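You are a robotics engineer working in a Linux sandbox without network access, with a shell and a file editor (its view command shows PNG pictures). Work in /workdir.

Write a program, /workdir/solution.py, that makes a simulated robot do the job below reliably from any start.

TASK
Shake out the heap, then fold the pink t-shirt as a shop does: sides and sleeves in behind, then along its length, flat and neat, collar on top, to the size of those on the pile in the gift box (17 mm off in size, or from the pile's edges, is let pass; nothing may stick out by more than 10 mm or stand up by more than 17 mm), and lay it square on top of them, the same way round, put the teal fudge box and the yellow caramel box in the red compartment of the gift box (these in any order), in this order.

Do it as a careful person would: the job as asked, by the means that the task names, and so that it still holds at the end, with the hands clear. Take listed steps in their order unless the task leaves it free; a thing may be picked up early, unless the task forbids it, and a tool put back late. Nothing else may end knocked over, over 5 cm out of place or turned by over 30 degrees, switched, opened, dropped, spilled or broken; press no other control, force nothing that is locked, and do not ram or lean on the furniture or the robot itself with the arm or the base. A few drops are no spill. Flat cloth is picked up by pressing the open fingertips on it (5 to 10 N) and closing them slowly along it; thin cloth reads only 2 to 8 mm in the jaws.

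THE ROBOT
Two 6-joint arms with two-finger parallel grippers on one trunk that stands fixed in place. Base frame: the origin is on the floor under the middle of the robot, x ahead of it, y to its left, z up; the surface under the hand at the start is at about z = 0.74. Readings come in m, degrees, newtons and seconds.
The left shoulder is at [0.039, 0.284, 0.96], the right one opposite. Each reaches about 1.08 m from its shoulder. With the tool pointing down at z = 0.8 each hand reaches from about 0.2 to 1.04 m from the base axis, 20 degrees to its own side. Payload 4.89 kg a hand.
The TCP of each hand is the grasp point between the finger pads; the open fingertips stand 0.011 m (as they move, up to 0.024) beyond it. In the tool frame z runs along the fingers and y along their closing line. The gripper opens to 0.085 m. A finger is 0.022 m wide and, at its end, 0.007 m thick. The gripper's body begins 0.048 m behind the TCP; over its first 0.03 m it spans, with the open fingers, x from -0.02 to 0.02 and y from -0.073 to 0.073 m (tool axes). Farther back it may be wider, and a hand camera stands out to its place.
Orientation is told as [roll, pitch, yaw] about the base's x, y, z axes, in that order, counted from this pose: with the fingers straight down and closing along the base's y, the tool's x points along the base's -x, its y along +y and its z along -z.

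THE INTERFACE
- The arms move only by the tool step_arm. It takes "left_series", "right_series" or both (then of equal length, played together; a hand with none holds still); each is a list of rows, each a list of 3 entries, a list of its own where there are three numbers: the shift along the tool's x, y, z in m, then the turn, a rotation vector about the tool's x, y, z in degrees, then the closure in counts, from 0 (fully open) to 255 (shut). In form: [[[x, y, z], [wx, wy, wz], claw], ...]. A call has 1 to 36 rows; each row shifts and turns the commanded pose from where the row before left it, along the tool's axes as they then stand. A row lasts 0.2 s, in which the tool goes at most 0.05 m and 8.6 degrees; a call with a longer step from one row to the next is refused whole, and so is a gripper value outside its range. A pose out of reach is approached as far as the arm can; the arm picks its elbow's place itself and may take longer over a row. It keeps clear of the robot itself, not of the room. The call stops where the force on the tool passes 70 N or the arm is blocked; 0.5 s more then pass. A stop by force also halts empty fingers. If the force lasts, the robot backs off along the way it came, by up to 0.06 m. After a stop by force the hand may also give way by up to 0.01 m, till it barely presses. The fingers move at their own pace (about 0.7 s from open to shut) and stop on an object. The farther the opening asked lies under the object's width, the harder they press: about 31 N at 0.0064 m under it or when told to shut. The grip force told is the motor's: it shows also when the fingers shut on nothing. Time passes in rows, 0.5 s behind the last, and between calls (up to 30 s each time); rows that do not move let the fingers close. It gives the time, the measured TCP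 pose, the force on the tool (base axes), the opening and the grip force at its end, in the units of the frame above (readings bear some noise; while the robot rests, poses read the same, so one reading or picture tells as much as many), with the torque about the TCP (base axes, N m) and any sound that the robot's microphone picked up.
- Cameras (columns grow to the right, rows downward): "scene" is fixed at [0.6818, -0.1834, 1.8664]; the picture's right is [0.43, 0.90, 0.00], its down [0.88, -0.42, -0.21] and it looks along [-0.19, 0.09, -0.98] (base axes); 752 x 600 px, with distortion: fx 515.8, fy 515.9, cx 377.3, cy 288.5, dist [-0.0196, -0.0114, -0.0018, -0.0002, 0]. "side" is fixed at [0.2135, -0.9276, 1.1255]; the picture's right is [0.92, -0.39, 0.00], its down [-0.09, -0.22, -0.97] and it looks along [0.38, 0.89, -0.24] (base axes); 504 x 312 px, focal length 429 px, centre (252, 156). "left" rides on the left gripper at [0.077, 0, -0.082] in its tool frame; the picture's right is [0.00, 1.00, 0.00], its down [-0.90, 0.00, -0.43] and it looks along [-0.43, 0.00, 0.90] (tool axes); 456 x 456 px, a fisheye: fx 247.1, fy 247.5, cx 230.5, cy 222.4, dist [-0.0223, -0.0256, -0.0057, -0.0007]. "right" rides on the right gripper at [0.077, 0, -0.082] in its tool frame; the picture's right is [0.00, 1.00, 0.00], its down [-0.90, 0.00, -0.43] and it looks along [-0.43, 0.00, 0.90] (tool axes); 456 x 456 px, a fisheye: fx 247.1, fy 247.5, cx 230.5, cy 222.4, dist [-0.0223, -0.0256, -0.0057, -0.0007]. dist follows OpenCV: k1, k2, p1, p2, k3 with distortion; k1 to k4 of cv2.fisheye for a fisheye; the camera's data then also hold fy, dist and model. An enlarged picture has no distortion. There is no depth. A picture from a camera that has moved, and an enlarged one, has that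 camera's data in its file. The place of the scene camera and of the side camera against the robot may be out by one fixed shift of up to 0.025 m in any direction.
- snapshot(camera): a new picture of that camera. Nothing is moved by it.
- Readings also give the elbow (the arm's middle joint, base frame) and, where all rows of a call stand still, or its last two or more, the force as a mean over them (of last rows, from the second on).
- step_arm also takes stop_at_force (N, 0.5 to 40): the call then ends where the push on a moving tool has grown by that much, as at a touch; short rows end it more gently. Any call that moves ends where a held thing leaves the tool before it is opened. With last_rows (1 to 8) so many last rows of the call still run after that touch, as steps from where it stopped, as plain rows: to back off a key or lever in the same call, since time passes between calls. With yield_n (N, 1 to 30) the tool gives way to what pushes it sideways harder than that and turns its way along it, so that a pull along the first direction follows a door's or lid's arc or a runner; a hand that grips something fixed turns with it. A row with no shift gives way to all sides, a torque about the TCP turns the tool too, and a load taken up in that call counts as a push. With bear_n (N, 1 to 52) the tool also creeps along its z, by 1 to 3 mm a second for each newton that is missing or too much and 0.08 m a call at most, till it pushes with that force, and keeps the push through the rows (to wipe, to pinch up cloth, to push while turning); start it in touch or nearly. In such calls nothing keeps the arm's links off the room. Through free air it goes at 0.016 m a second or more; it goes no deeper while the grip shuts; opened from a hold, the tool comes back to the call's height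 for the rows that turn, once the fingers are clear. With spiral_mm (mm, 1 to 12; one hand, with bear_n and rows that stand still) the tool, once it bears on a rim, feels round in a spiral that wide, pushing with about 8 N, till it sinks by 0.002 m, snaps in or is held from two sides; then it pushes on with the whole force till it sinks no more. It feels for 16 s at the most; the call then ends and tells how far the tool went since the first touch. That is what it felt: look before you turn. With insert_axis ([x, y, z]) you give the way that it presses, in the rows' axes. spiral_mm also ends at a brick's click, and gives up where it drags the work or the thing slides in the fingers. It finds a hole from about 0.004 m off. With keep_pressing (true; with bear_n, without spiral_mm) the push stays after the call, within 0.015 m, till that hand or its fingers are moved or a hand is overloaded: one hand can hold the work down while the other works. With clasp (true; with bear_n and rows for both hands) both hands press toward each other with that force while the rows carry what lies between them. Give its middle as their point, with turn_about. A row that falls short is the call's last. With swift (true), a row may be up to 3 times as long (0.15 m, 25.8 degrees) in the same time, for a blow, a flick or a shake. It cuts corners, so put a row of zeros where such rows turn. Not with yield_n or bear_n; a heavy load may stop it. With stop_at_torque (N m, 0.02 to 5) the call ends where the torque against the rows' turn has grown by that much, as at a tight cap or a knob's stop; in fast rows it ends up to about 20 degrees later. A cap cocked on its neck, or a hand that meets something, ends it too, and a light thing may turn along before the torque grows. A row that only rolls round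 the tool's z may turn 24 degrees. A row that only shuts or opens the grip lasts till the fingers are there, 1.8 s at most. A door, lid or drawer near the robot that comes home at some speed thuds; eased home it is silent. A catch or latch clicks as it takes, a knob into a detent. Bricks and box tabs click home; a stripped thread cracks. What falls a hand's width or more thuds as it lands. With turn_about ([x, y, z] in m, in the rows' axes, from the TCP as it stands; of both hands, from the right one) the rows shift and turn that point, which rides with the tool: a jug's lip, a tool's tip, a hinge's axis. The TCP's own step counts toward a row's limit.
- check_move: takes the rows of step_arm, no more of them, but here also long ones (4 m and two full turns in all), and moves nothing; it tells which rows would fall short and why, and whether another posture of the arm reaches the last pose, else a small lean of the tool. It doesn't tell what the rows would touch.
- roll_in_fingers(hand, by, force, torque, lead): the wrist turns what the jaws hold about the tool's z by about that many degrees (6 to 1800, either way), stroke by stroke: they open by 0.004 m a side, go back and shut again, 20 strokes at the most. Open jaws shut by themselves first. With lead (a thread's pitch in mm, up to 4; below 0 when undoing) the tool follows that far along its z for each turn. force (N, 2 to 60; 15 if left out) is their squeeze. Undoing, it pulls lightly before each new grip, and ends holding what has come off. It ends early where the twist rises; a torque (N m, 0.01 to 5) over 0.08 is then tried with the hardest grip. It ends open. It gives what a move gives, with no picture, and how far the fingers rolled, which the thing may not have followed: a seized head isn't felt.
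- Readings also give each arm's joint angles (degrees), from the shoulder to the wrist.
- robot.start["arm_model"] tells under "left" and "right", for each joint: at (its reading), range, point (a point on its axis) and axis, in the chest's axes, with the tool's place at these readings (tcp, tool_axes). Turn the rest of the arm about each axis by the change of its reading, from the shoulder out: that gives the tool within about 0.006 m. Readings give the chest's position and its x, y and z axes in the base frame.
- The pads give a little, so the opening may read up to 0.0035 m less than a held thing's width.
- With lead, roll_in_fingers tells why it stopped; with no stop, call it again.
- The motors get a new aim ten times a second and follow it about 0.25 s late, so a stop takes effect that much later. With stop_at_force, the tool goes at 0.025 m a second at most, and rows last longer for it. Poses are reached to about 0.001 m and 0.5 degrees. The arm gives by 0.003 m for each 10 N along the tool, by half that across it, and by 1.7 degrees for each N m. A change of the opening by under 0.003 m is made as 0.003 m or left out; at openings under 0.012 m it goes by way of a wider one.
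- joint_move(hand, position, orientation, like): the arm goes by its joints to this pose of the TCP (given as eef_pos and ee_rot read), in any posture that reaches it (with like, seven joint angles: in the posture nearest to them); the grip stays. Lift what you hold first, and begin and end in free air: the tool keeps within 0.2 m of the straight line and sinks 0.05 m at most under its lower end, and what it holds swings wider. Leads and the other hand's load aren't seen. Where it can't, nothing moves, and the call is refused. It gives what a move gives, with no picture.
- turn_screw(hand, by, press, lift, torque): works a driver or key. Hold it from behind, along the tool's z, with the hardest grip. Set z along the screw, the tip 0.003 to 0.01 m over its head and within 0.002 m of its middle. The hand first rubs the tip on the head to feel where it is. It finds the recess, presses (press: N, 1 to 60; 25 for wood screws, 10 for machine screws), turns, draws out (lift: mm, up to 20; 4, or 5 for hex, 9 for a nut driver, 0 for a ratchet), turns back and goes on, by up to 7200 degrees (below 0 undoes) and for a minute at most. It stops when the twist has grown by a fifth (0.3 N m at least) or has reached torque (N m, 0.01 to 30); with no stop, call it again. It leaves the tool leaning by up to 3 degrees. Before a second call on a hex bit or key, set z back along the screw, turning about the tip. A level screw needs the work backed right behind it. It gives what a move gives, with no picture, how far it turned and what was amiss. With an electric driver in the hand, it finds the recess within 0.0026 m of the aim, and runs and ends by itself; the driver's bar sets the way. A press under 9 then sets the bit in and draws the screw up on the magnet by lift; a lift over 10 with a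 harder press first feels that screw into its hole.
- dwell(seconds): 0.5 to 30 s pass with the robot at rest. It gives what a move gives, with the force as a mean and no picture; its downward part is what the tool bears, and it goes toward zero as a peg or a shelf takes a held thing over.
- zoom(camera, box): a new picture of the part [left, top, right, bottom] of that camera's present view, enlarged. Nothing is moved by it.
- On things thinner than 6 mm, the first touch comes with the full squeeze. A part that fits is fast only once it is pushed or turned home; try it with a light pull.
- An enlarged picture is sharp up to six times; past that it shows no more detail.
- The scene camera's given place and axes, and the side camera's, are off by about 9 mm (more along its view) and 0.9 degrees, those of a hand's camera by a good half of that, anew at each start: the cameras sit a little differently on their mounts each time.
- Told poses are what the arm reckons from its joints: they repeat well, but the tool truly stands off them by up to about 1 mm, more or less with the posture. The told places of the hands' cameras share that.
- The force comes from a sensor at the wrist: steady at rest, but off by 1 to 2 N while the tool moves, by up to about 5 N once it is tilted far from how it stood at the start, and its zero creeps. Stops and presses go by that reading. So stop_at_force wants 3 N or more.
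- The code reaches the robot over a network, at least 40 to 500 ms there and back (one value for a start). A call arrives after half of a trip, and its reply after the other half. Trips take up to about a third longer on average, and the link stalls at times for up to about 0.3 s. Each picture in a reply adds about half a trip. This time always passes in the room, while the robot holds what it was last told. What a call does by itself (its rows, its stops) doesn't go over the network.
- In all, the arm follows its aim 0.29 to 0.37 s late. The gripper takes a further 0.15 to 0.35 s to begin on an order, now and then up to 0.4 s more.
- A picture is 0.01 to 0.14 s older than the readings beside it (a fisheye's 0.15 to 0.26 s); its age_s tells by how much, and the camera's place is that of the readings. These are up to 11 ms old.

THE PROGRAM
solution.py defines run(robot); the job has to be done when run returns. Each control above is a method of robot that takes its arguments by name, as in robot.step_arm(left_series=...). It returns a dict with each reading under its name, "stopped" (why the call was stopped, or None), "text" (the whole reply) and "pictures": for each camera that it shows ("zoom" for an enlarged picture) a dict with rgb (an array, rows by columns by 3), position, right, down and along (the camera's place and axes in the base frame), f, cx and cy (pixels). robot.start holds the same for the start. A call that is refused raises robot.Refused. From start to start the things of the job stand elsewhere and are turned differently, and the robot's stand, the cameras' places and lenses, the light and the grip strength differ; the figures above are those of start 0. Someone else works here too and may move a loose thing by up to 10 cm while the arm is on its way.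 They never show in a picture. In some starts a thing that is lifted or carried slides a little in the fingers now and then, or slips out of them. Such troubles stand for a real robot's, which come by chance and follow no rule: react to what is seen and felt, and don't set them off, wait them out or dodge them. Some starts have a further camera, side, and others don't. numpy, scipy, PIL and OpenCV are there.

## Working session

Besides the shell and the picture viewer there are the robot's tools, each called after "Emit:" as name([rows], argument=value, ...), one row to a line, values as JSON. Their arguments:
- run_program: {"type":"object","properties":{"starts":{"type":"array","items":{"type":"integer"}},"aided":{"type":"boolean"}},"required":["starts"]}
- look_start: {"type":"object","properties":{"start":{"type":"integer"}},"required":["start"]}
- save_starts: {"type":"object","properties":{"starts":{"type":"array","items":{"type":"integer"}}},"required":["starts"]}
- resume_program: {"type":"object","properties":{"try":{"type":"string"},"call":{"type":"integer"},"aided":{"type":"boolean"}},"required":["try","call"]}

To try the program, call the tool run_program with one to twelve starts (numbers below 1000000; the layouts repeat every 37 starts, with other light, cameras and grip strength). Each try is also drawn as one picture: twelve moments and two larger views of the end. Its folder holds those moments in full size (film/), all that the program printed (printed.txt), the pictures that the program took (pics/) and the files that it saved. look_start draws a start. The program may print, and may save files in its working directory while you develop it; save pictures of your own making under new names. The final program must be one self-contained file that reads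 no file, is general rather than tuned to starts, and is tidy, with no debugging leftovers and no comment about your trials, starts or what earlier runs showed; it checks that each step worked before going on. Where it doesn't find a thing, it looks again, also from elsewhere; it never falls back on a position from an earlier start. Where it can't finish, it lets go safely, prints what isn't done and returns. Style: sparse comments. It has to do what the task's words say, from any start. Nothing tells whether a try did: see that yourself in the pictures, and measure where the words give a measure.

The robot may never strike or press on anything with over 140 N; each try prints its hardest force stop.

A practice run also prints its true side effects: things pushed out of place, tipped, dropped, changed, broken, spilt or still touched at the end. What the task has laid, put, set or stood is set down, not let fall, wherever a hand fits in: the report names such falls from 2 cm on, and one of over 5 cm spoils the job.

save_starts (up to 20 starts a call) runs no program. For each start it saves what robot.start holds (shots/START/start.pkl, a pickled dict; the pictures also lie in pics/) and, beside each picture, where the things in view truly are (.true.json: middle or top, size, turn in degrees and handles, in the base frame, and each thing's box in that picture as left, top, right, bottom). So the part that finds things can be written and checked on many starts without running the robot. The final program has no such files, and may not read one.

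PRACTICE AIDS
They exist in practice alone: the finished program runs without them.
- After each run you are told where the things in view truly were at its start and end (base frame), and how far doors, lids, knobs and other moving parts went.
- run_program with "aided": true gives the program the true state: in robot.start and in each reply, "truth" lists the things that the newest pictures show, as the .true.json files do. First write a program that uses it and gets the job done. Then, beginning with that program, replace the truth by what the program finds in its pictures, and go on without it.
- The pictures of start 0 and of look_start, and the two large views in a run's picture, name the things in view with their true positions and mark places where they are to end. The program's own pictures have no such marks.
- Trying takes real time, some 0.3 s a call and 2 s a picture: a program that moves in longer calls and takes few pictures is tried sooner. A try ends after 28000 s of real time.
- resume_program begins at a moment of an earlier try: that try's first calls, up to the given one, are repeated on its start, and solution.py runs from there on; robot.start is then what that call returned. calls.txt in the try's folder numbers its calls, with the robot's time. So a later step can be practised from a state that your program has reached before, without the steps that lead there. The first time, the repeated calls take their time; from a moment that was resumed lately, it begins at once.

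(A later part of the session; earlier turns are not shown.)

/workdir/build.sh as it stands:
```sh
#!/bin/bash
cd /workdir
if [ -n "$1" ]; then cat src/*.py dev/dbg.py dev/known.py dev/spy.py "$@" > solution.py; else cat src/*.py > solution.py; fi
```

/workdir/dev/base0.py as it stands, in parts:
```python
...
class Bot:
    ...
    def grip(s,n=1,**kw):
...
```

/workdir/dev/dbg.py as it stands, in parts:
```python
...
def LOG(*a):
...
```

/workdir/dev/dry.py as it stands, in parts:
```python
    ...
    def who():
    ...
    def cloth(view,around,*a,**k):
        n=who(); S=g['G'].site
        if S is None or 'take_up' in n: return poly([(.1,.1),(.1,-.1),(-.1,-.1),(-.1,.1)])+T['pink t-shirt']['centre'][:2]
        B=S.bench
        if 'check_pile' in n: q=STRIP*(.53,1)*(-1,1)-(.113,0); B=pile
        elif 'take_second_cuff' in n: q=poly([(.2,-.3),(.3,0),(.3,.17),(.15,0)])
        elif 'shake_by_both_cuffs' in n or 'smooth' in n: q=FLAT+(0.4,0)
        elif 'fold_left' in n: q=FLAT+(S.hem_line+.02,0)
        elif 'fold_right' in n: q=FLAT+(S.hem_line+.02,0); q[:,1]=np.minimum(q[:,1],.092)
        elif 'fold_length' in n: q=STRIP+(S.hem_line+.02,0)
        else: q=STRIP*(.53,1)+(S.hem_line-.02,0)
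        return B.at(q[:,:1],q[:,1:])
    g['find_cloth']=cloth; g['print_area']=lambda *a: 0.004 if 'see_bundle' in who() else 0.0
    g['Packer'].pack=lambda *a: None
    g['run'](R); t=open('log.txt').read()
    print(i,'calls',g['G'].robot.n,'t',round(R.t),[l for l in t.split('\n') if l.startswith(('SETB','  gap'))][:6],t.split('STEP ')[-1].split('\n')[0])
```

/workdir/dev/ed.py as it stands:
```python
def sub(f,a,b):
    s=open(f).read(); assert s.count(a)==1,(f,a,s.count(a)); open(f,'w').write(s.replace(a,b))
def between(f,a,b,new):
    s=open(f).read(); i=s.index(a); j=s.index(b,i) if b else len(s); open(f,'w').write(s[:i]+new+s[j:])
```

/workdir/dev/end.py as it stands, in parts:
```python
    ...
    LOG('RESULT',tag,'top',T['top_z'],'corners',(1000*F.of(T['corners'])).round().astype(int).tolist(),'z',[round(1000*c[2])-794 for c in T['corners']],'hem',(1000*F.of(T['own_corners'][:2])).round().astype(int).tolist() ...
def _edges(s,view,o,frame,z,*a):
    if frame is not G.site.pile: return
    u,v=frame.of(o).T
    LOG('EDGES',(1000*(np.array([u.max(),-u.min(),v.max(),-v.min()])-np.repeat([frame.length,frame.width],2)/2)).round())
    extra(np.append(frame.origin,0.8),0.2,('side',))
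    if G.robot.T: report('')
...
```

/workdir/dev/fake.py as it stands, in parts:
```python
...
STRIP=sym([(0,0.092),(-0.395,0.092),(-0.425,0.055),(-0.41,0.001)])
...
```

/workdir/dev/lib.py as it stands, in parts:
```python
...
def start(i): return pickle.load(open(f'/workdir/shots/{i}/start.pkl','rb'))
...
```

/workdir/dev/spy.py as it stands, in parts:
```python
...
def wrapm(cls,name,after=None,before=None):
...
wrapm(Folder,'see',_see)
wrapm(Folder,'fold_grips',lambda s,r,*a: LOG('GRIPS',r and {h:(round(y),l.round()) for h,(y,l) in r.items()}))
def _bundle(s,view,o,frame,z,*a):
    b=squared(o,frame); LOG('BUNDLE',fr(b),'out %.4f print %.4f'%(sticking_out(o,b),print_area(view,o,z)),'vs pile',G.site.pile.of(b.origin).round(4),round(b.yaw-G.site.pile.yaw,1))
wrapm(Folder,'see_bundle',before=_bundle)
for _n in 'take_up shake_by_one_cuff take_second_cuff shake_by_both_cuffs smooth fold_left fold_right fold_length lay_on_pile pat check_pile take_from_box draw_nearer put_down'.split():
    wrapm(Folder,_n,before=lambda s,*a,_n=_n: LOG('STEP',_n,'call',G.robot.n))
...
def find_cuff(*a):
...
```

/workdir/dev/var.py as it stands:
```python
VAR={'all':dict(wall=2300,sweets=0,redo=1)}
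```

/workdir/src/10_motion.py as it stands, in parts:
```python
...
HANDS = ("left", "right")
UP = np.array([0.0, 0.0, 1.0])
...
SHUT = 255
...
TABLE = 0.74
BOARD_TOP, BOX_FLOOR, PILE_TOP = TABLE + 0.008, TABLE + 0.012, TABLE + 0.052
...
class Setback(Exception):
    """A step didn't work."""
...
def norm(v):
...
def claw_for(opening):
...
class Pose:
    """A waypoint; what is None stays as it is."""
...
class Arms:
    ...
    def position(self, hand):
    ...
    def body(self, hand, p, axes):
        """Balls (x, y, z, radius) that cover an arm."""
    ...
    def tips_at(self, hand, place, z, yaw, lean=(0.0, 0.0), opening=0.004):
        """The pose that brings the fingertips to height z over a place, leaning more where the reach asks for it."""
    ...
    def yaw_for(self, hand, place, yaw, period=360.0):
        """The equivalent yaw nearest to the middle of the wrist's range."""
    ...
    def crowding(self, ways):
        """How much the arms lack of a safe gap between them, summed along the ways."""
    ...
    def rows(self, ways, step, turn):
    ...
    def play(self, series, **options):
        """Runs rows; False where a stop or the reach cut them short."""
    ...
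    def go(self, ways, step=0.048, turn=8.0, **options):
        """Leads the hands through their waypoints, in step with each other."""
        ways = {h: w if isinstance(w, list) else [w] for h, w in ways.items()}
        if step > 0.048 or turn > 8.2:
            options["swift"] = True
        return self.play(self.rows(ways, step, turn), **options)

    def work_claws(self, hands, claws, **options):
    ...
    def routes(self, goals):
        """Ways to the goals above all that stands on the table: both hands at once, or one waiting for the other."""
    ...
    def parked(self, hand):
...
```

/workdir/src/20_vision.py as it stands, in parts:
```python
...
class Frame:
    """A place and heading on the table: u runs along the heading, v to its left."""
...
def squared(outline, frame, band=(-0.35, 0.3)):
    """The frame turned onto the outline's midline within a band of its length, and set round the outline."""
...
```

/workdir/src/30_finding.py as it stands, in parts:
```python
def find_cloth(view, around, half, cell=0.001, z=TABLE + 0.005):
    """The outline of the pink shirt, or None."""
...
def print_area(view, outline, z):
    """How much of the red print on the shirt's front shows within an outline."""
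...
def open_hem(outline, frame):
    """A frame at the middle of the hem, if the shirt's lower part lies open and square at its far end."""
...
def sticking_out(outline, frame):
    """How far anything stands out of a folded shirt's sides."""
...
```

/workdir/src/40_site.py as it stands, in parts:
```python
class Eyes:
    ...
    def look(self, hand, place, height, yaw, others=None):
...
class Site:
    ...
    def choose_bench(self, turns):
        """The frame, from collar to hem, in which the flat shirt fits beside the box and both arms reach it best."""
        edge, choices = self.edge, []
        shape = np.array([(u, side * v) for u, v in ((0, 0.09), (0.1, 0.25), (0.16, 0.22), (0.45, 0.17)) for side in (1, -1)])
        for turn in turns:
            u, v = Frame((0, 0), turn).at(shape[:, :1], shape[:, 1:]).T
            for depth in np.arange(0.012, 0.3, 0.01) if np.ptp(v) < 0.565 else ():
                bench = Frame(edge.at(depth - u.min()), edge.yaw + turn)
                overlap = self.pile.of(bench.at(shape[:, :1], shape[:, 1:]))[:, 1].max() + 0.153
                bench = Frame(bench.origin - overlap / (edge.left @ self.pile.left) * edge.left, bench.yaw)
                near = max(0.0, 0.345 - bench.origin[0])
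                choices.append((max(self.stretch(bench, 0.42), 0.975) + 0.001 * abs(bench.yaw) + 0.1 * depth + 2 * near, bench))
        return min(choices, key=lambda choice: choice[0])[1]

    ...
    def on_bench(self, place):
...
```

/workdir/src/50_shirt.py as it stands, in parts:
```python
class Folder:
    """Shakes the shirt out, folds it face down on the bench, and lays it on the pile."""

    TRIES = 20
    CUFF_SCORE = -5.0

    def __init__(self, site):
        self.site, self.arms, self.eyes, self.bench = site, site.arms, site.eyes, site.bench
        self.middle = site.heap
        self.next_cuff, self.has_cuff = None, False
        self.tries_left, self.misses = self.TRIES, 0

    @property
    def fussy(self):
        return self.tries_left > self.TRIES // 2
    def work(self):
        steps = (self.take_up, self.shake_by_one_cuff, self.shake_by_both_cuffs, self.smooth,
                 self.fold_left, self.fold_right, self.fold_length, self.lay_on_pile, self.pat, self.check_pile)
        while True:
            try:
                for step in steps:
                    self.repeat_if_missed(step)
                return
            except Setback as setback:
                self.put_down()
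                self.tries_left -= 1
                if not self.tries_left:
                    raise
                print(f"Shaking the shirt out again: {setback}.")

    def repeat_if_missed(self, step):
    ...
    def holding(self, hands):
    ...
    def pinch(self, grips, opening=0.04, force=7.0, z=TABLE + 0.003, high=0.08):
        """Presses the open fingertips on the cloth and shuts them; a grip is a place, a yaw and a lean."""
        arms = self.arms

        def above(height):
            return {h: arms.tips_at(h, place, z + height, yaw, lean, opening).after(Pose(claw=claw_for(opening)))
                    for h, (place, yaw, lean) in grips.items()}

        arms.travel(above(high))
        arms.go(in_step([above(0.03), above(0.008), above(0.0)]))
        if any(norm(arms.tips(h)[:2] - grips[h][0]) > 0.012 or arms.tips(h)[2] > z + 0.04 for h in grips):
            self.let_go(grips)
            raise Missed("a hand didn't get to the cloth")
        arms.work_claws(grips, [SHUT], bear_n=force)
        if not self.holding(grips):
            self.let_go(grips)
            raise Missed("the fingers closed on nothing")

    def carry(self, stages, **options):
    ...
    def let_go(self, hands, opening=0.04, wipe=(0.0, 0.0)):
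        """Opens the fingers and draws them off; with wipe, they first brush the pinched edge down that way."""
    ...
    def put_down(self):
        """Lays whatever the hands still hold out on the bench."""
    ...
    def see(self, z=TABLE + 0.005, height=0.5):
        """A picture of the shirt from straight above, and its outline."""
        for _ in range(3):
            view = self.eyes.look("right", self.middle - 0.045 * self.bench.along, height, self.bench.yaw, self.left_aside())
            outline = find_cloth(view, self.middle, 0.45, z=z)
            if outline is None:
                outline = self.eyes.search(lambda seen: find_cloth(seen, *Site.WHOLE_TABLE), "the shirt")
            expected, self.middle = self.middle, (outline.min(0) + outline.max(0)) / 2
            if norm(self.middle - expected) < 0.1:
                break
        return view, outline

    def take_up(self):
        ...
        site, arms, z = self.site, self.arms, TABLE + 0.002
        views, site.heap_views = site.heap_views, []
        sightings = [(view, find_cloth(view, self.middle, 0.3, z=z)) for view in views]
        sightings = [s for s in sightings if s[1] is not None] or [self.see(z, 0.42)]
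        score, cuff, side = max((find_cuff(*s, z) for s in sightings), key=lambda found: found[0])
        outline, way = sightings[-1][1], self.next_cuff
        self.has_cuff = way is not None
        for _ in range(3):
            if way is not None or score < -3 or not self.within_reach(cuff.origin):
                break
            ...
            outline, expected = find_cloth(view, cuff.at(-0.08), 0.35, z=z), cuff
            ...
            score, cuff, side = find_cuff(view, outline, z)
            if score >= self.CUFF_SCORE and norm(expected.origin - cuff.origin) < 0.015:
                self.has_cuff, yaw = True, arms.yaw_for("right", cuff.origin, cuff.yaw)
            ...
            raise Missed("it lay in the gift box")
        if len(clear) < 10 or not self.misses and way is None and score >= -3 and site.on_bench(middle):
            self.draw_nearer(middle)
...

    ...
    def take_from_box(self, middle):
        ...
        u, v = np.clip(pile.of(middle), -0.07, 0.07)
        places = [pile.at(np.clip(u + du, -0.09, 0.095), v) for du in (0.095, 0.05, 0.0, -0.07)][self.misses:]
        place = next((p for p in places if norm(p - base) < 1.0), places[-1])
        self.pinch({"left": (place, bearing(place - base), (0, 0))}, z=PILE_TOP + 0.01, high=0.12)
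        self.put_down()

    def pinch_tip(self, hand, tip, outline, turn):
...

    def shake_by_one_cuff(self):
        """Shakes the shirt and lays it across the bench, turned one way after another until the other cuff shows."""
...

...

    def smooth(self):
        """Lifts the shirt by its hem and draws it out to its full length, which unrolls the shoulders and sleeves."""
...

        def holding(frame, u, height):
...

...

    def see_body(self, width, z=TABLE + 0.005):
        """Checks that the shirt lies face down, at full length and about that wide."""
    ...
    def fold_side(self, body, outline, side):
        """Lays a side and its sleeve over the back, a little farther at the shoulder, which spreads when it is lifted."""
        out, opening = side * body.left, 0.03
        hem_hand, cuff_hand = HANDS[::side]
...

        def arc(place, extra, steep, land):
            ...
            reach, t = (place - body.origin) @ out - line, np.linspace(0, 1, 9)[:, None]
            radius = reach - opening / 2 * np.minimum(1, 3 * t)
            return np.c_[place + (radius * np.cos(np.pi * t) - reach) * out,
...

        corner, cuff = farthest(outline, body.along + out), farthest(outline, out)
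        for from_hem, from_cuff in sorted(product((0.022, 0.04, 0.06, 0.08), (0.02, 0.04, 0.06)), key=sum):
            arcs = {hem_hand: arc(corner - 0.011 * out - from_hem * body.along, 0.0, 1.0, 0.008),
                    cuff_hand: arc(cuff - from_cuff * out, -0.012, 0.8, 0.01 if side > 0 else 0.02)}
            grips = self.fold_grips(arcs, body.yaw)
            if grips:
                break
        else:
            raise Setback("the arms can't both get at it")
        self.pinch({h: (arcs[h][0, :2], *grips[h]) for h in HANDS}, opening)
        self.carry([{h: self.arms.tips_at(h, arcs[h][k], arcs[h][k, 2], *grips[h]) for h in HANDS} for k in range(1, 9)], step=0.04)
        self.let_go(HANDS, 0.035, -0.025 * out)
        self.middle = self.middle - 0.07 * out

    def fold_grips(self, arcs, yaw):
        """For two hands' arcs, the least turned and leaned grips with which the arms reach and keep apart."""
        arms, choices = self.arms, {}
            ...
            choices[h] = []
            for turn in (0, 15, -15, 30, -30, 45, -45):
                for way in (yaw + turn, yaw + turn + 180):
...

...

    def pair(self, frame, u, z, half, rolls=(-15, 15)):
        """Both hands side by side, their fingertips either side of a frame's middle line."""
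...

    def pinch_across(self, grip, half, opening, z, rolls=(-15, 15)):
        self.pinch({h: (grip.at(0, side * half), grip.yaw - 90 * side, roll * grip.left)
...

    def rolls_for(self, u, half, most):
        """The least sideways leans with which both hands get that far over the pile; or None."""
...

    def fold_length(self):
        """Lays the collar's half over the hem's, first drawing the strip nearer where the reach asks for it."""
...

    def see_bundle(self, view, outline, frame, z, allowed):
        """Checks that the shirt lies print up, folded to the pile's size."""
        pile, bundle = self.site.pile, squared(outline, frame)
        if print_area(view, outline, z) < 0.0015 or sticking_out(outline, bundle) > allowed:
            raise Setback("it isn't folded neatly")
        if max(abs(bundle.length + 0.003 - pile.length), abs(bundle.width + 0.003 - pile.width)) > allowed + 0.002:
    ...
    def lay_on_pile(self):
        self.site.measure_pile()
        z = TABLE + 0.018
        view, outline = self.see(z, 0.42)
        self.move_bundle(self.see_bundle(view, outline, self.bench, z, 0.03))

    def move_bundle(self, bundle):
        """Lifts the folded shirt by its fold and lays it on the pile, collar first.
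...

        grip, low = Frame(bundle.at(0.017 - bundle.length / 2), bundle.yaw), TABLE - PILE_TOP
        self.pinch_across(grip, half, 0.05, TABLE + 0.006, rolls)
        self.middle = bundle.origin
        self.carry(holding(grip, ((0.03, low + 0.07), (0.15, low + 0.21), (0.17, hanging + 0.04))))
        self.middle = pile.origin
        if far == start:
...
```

```bash
cd /workdir && cp -r src old/src_033 && python3 - <<'E'
exec(open('dev/ed.py').read())
f='src/10_motion.py'
sub(f,'''        """Leads the hands through their waypoints, in step with each other."""
        ways = {h: w if isinstance(w, list) else [w] for h, w in ways.items()}
''','''        """Leads the hands through their waypoints, in step with each other; an empty hand in the way is parked first."""
        ways = {h: w if isinstance(w, list) else [w] for h, w in ways.items()}
        for idle in set(HANDS) - set(ways):
            if self.claw[idle] != SHUT and self.crowding(ways) > 1e-4:
                self.play(self.rows(self.routes({idle: self.parked(idle)})[0], 0.11, 20.0), swift=True)
''')
f='src/50_shirt.py'
sub(f,"self.take_up, self.shake_by_one_cuff, self.shake_by_both_cuffs, self.smooth,\n                 self.fold_left, self.fold_right, ","self.take_up, self.shake_out, self.smooth, self.fold_left, self.fold_right,\n                 ")
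sub(f,"        arms.work_claws(grips, [SHUT], bear_n=force)\n","        arms.work_claws(grips, [claw_for(opening)] * 3 * self.misses + [SHUT], bear_n=force)\n")
sub(f,"if way is not None or score < -3 or not","if way is not None or score < self.CUFF_SCORE or not")
sub(f,"if score >= self.CUFF_SCORE and norm(expected.origin - cuff.origin) < 0.015:","if score >= self.CUFF_SCORE - 2 and norm(expected.origin - cuff.origin) < 0.015:")
sub(f,"way is None and score >= -3 and site.on_bench(middle)","way is None and score >= self.CUFF_SCORE and site.on_bench(middle)")
sub(f,"""        places = [pile.at(np.clip(u + du, -0.09, 0.095), v) for du in (0.095, 0.05, 0.0, -0.07)][self.misses:]
""","""        places = [pile.at(np.clip(u + du, -0.09, 0.085), v) for du in (0.085, 0.04, 0.0, -0.07)][self.misses:]
""")
sub(f,"z=PILE_TOP + 0.01, high=0.12)\n        self.put_down()","z=PILE_TOP + 0.004, high=0.12)\n        self.put_down()")
between(f,"    def shake_by_one_cuff(self)","    def smooth(self)",'''    def shake_out(self):
        """Gets the shirt to hang by both cuffs and lays it down. A cuff in the right hand is kept from round to round."""
        self.next_cuff, both = None, False
        for turn in (-90, 90, -90, 0):
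            if not both:
                self.shake_by_one_hand(turn)
                self.repeat_if_missed(self.take_far_end)
            left_at = self.shake_by_both_hands()
            if open_hem(self.see_laid()[1], self.bench):
                return self.let_go(["right"])
            both = self.repeat_if_missed(lambda: self.take_second_cuff(*self.see_laid(), 3.5, left_at))
            if not (both or self.has_cuff):
                break
        raise Setback("it doesn't hang by both cuffs")

    def shake_by_one_hand(self, turn):
        """Shakes the shirt and lays it across the bench, which leaves the other sleeve at its far end."""
        at, u = self.site.at, 0.25
        top = at(u, 0.03, 0.62)
        way = [Pose(self.arms.position("right") + rise * UP) for rise in (0.025, 0.2)] + [Pose(top, self.bench.yaw + turn, (0, 0))]
        way += [Pose(top - 0.1 * UP), Pose(top)] * 3 + [Pose(), Pose()]
        self.carry([{"right": pose} for pose in way], step=0.101, turn=14.0)
        self.middle = self.bench.at(u - 0.03)
        self.carry([{"right": Pose(at(*place))} for place in
                    ((u, 0.16, 0.6), (u - 0.01, 0.13, 0.48), (u - 0.06, -0.25, 0.08), (u - 0.06, -0.31, 0.05))])

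    def see_laid(self):
        """The left hand's picture and outline of the shirt, while the right still holds it."""
        place = self.middle + 0.14 * self.bench.left - 0.04 * self.bench.along
        view = self.eyes.look("left", place, 0.4, self.bench.yaw)
        outline = find_cloth(view, self.middle, 0.4, z=TABLE + 0.01)
        if outline is None:
            raise Setback("the shirt isn't where it was laid")
        return view, outline

    def take_second_cuff(self, view, outline, leeway=0.0, tried=np.inf):
        """Takes a cuff far from the right hand in the left, if one shows elsewhere than at a place already tried."""
        arms, held = self.arms, self.arms.position("right")[:2]
        score, cuff, _ = find_cuff(view, outline, TABLE + 0.01, lambda p: norm(p - held) > 0.38 and norm(p - tried) > 0.1)
        if score < self.CUFF_SCORE - leeway:
            return False
        top = np.sign(cuff.left @ (cuff.origin - held))
        self.pinch({"left": (cuff.at(-0.008, 0.012 * top), arms.yaw_for("left", cuff.origin, cuff.yaw + 180), (0, 0))})
        return True

    def take_far_end(self):
        view, outline = self.see_laid()
        away = np.linalg.norm(outline - self.arms.position("right")[:2], axis=1)
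        if away.max() < 0.4:
            raise Setback("it doesn't open out")
        if not self.take_second_cuff(view, outline):
            self.pinch_tip("left", outline[np.argmax(away)], outline, 180)

    def spread(self, u, height, half):
        v = min(half, 0.235)
        return {"left": Pose(self.site.at(u, v, height), self.bench.yaw - 90, (0, 0)),
                "right": Pose(self.site.at(u, v - 2 * half, height), None, (0, 0))}

    def shake_by_both_hands(self):
        """Shakes the stretched shirt and lays it down, hem away from the robot; gives where the left hand let go."""
        arms, u, end = self.arms, 0.22, 0.07
        half = min(0.205, norm(arms.position("left") - arms.position("right")) / 2)
        self.carry([{h: Pose(arms.position(h) + 0.15 * UP) for h in HANDS}, self.spread(u, 0.47, half)], step=0.06)
        self.carry([self.spread(u, 0.47, 0.275)], stop_at_force=3)
        half = norm(arms.position("left") - arms.position("right")) / 2 - 0.006
        self.carry([self.spread(u, height, half) for height in (0.39, 0.49, 0.39, 0.49, 0.49)], step=0.11)
        self.carry([self.spread(end + du, height, half) for du, height in ((0.4, 0.42), (0.38, 0.36), (0.06, 0.06), (0.0, 0.03))])
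        self.middle = self.bench.at(end + 0.17)
        self.let_go(["left"])
        return arms.position("left")[:2]

''')
sub(f,'''        for from_hem, from_cuff in sorted(product((0.022, 0.04, 0.06, 0.08), (0.02, 0.04, 0.06)), key=sum):
            arcs = {hem_hand: arc(corner - 0.011 * out - from_hem * body.along, 0.0, 1.0, 0.008),
                    cuff_hand: arc(cuff - from_cuff * out, -0.012, 0.8, 0.01 if side > 0 else 0.02)}
            grips = self.fold_grips(arcs, body.yaw)
            if grips:
                break
        else:
            raise Setback("the arms can't both get at it")
        self.pinch({h: (arcs[h][0, :2], *grips[h]) for h in HANDS}, opening)
        self.carry([{h: self.arms.tips_at(h, arcs[h][k], arcs[h][k, 2], *grips[h]) for h in HANDS} for k in range(1, 9)], step=0.04)
        self.let_go(HANDS, 0.035, -0.025 * out)
        self.middle = self.middle - 0.07 * out

    def fold_grips(self, arcs, yaw):
''','''        insets = sorted(product((0.022, 0.04, 0.06, 0.08), (0.02, 0.04, 0.06)), key=sum)
        self.fold_over(({hem_hand: arc(corner - 0.011 * out - from_hem * body.along, 0.0, 1.0, 0.008),
                         cuff_hand: arc(cuff - from_cuff * out, -0.012, 0.8, 0.01 if side > 0 else 0.02)},
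                        body.yaw, (0, 15, -15, 30, -30, 45, -45)) for from_hem, from_cuff in insets)
        self.let_go(HANDS, 0.035, -0.025 * out)
        self.middle = self.middle - 0.07 * out

    def fold_length(self):
        """Lays the hem's half over the collar's, with both hands turned alike so that they gather as much cloth."""
        outline = self.see_body(self.site.pile.width - 0.008, TABLE + 0.008)[1]
        strip = squared(outline, self.bench)
        if self.fussy and sticking_out(outline, strip) > 0.014:
            raise Setback("something sticks out of the folded sides")
        crease, t = self.site.pile.length - 0.005 - strip.length / 2, np.linspace(0, 1, 9)[:, None]

        def arc(inset, v):
            radius = strip.length / 2 - inset - crease - 0.015 * np.minimum(1, 2 * t)
            return np.c_[strip.at(crease + radius * np.cos(np.pi * t), v), TABLE + 0.004 + 0.02 * t + 0.8 * radius * np.sin(np.pi * t)]

        self.fold_over(({"left": arc(inset, 0.064), "right": arc(inset, -0.064)}, strip.yaw, (turn,))
                       for inset in (0.03, 0.045, 0.06, 0.08) for turn in (-35, -45, -55))
        self.let_go(HANDS, 0.035)
        self.middle = strip.at(crease - 0.11)

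    def fold_over(self, plans):
        """Pinches the cloth and leads it along the arcs of the first plan that the arms can follow."""
        for arcs, yaw, turns in plans:
            grips = self.fold_grips(arcs, yaw, turns)
            if grips:
                self.pinch({h: (arcs[h][0, :2], *grips[h]) for h in HANDS}, self.FOLD_OPENING)
                stages = [{h: self.arms.tips_at(h, arc[k], arc[k, 2], *grips[h]) for h, arc in arcs.items()} for k in range(1, 9)]
                return self.carry(stages, step=0.04)
        raise Setback("the arms can't both get at it")

    def fold_grips(self, arcs, yaw, turns):
''')
sub(f,"for turn in (0, 15, -15, 30, -30, 45, -45):","for turn in turns:")
sub(f,"out, opening = side * body.left, 0.03","out = side * body.left")
sub(f,"radius = reach - opening / 2 *","radius = reach - self.FOLD_OPENING / 2 *")
sub(f,"    CUFF_SCORE = -5.0\n","    CUFF_SCORE = -5.0\n    FOLD_OPENING = 0.03\n")
s=open(f).read(); i=s.rindex("    def fold_length(self)"); j=s.index("    def see_bundle"); open(f,'w').write(s[:i]+s[j:])
between(f,"    def pinch_across","    def rolls_for","")
sub(f,"def pair(self, frame, u, z, half, rolls=(-15, 15))","def pair(self, frame, u, z, half, rolls)")
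sub(f,'''        grip, low = Frame(bundle.at(0.017 - bundle.length / 2), bundle.yaw), TABLE - PILE_TOP
        self.pinch_across(grip, half, 0.05, TABLE + 0.006, rolls)
        self.middle = bundle.origin
        self.carry(holding(grip, ((0.03, low + 0.07), (0.15, low + 0.21), (0.17, hanging + 0.04))))
''','''        grip, low = Frame(bundle.at(bundle.length / 2 - 0.017), bundle.yaw), TABLE - PILE_TOP
        self.pinch({h: (grip.at(0, side * half), grip.yaw - 90 * side, roll * grip.left)
                    for h, side, roll in zip(HANDS, (1, -1), rolls)}, 0.05, 10.0, TABLE + 0.006)
        self.middle = bundle.origin
        self.carry(holding(grip, ((-0.03, low + 0.07), (-0.15, low + 0.21), (-0.17, hanging + 0.04))))
''')
sub(f,'''    def see_bundle(self, view, outline, frame, z, allowed):
        """Checks that the shirt lies print up, folded to the pile's size."""
        pile, bundle = self.site.pile, squared(outline, frame)
        if print_area(view, outline, z) < 0.0015 or sticking_out(outline, bundle) > allowed:
''','''    def check_bundle(self, outline, frame, allowed):
        """Checks that the shirt is folded to the pile's size."""
        pile, bundle = self.site.pile, squared(outline, frame)
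        if sticking_out(outline, bundle) > allowed:
''')
sub(f,'''        z = TABLE + 0.018
        view, outline = self.see(z, 0.42)
        self.move_bundle(self.see_bundle(view, outline, self.bench, z, 0.03))
''','''        self.move_bundle(self.check_bundle(self.see(TABLE + 0.018, 0.42)[1], self.bench, 0.03))
''')
sub(f,'''        if outline is None:
            raise Setback("it isn't on the pile")
        bundle = self.see_bundle(view, outline, pile, z, 0.012)
''','''        if outline is None or print_area(view, outline, z) < 0.0015:
            raise Setback("it doesn't lie print up on the pile")
        bundle = self.check_bundle(outline, pile, 0.012)
''')
f='dev/spy.py'
sub(f,"def _bundle(s,view,o,frame,z,*a):","def _bundle(s,o,frame,*a):")
sub(f,"'out %.4f print %.4f'%(sticking_out(o,b),print_area(view,o,z))","'out %.4f'%sticking_out(o,b)")
sub(f,"wrapm(Folder,'see_bundle'","wrapm(Folder,'check_bundle'")
sub(f,"shake_by_one_cuff take_second_cuff shake_by_both_cuffs","shake_by_one_hand take_second_cuff shake_by_both_hands")
sub(f,"lambda s,r,*a: LOG('GRIPS',r and","lambda s,r,*a: r and LOG('GRIPS',a[2] if len(a[2])==1 else '',r and")
f='dev/end.py'
sub(f,"def _edges(s,view,o,frame,z,*a):","def _edges(s,o,frame,*a):")
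sub(f,"wrapm(Folder,'see_bundle'","wrapm(Folder,'check_bundle'")
f='dev/dry.py'
sub(f,"elif 'take_second_cuff' in n:","elif 'take_far_end' in n:")
sub(f,"'shake_by_both_cuffs' in n","'shake_out' in n")
sub(f,"else: q=STRIP*(.53,1)+(S.hem_line-.02,0)","else: q=STRIP*(.53,1)+(.24,0)")
sub(f,"if 'see_bundle' in who()","if 'check_pile' in who()")
sub(f,"l.startswith(('SETB','  gap'))][:6]","l.startswith(('SETB','  gap','GRIPS ('))][:6]")
E
echo "VAR={'all':dict(wall=1500,sweets=0,redo=0)}" > dev/var.py; ./build.sh dev/end.py dev/var.py; for i in 0 1 2 3 4 5 6 7 8 9 10 11 12 13 14 15 16 17 18 19; do echo $i; done | xargs -P 1 -n 20 timeout 560 python3 dev/dry.py 2>&1 | cut -c1-260 | sed 's/array//g'
```

```text
0 calls 93 t 193 ["GRIPS (-35,) {'left': (-35, ([10., -7.])), 'right': (145, ([-10.,   7.]))}"] check_pile call 87
1 calls 93 t 193 ["GRIPS (-35,) {'left': (-35, ([10., -7.])), 'right': (145, ([-10.,   7.]))}"] check_pile call 87
Traceback (most recent call last):
  File "/workdir/dev/dry.py", line 12, in <module>
    R.start['truth']=list(T.values()); P=T['folded white t-shirt']; pile=Frame(P['centre'],P['yaw']+90,.229,.189); comp=Frame(pile.at(-.163),P['yaw']+180,.242,.056)
                                         ~^^^^^^^^^^^^^^^^^^^^^^^^
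KeyError: 'folded white t-shirt'
```

```bash
cd /workdir && python3 - <<'E'
exec(open('dev/ed.py').read())
sub('dev/dry.py',"    R.start['truth']=list(T.values());","    if i=='2': T['folded white t-shirt']=dict(name='folded white t-shirt',centre=[1.045,0.103,0.783],yaw=-131.0)\n    R.start['truth']=list(T.values());")
E
for i in 2 3 5 8 10 14 15 17 18; do timeout 100 python3 dev/dry.py $i 2>&1 | tail -1 | cut -c1-260 | sed 's/array//g'; done
```

```text
2 calls 94 t 196 ["GRIPS (-35,) {'left': (-36, ([ 27., -19.])), 'right': (144, ([-0.,  0.]))}"] check_pile call 88
3 calls 93 t 194 ["GRIPS (-35,) {'left': (-35, ([10., -7.])), 'right': (145, ([-10.,   7.]))}"] check_pile call 87
5 calls 93 t 192 ["GRIPS (-35,) {'left': (-35, ([10., -7.])), 'right': (145, ([-10.,   7.]))}"] check_pile call 87
8 calls 93 t 193 ["GRIPS (-35,) {'left': (-35, ([ 20., -14.])), 'right': (145, ([-0.,  0.]))}"] check_pile call 87
KeyError: 'folded white t-shirt'
14 calls 93 t 192 ["GRIPS (-35,) {'left': (-35, ([10., -7.])), 'right': (145, ([-10.,   7.]))}"] check_pile call 87
15 calls 94 t 194 ["GRIPS (-35,) {'left': (-35, ([ 33., -23.])), 'right': (145, ([10., -7.]))}"] check_pile call 88
17 calls 93 t 194 ["GRIPS (-35,) {'left': (-35, ([10., -7.])), 'right': (145, ([-10.,   7.]))}"] check_pile call 87
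18 calls 93 t 193 ["GRIPS (-35,) {'left': (-35, ([10., -7.])), 'right': (145, ([-10.,   7.]))}"] check_pile call 87
```

```bash
cd /workdir && echo "VAR={'all':dict(wall=1650,sweets=0,redo=1)}" > dev/var.py; ./build.sh dev/end.py dev/var.py; python3 -m pyflakes solution.py 2>&1 | head
```

```text
python3.13: No module named pyflakes
```

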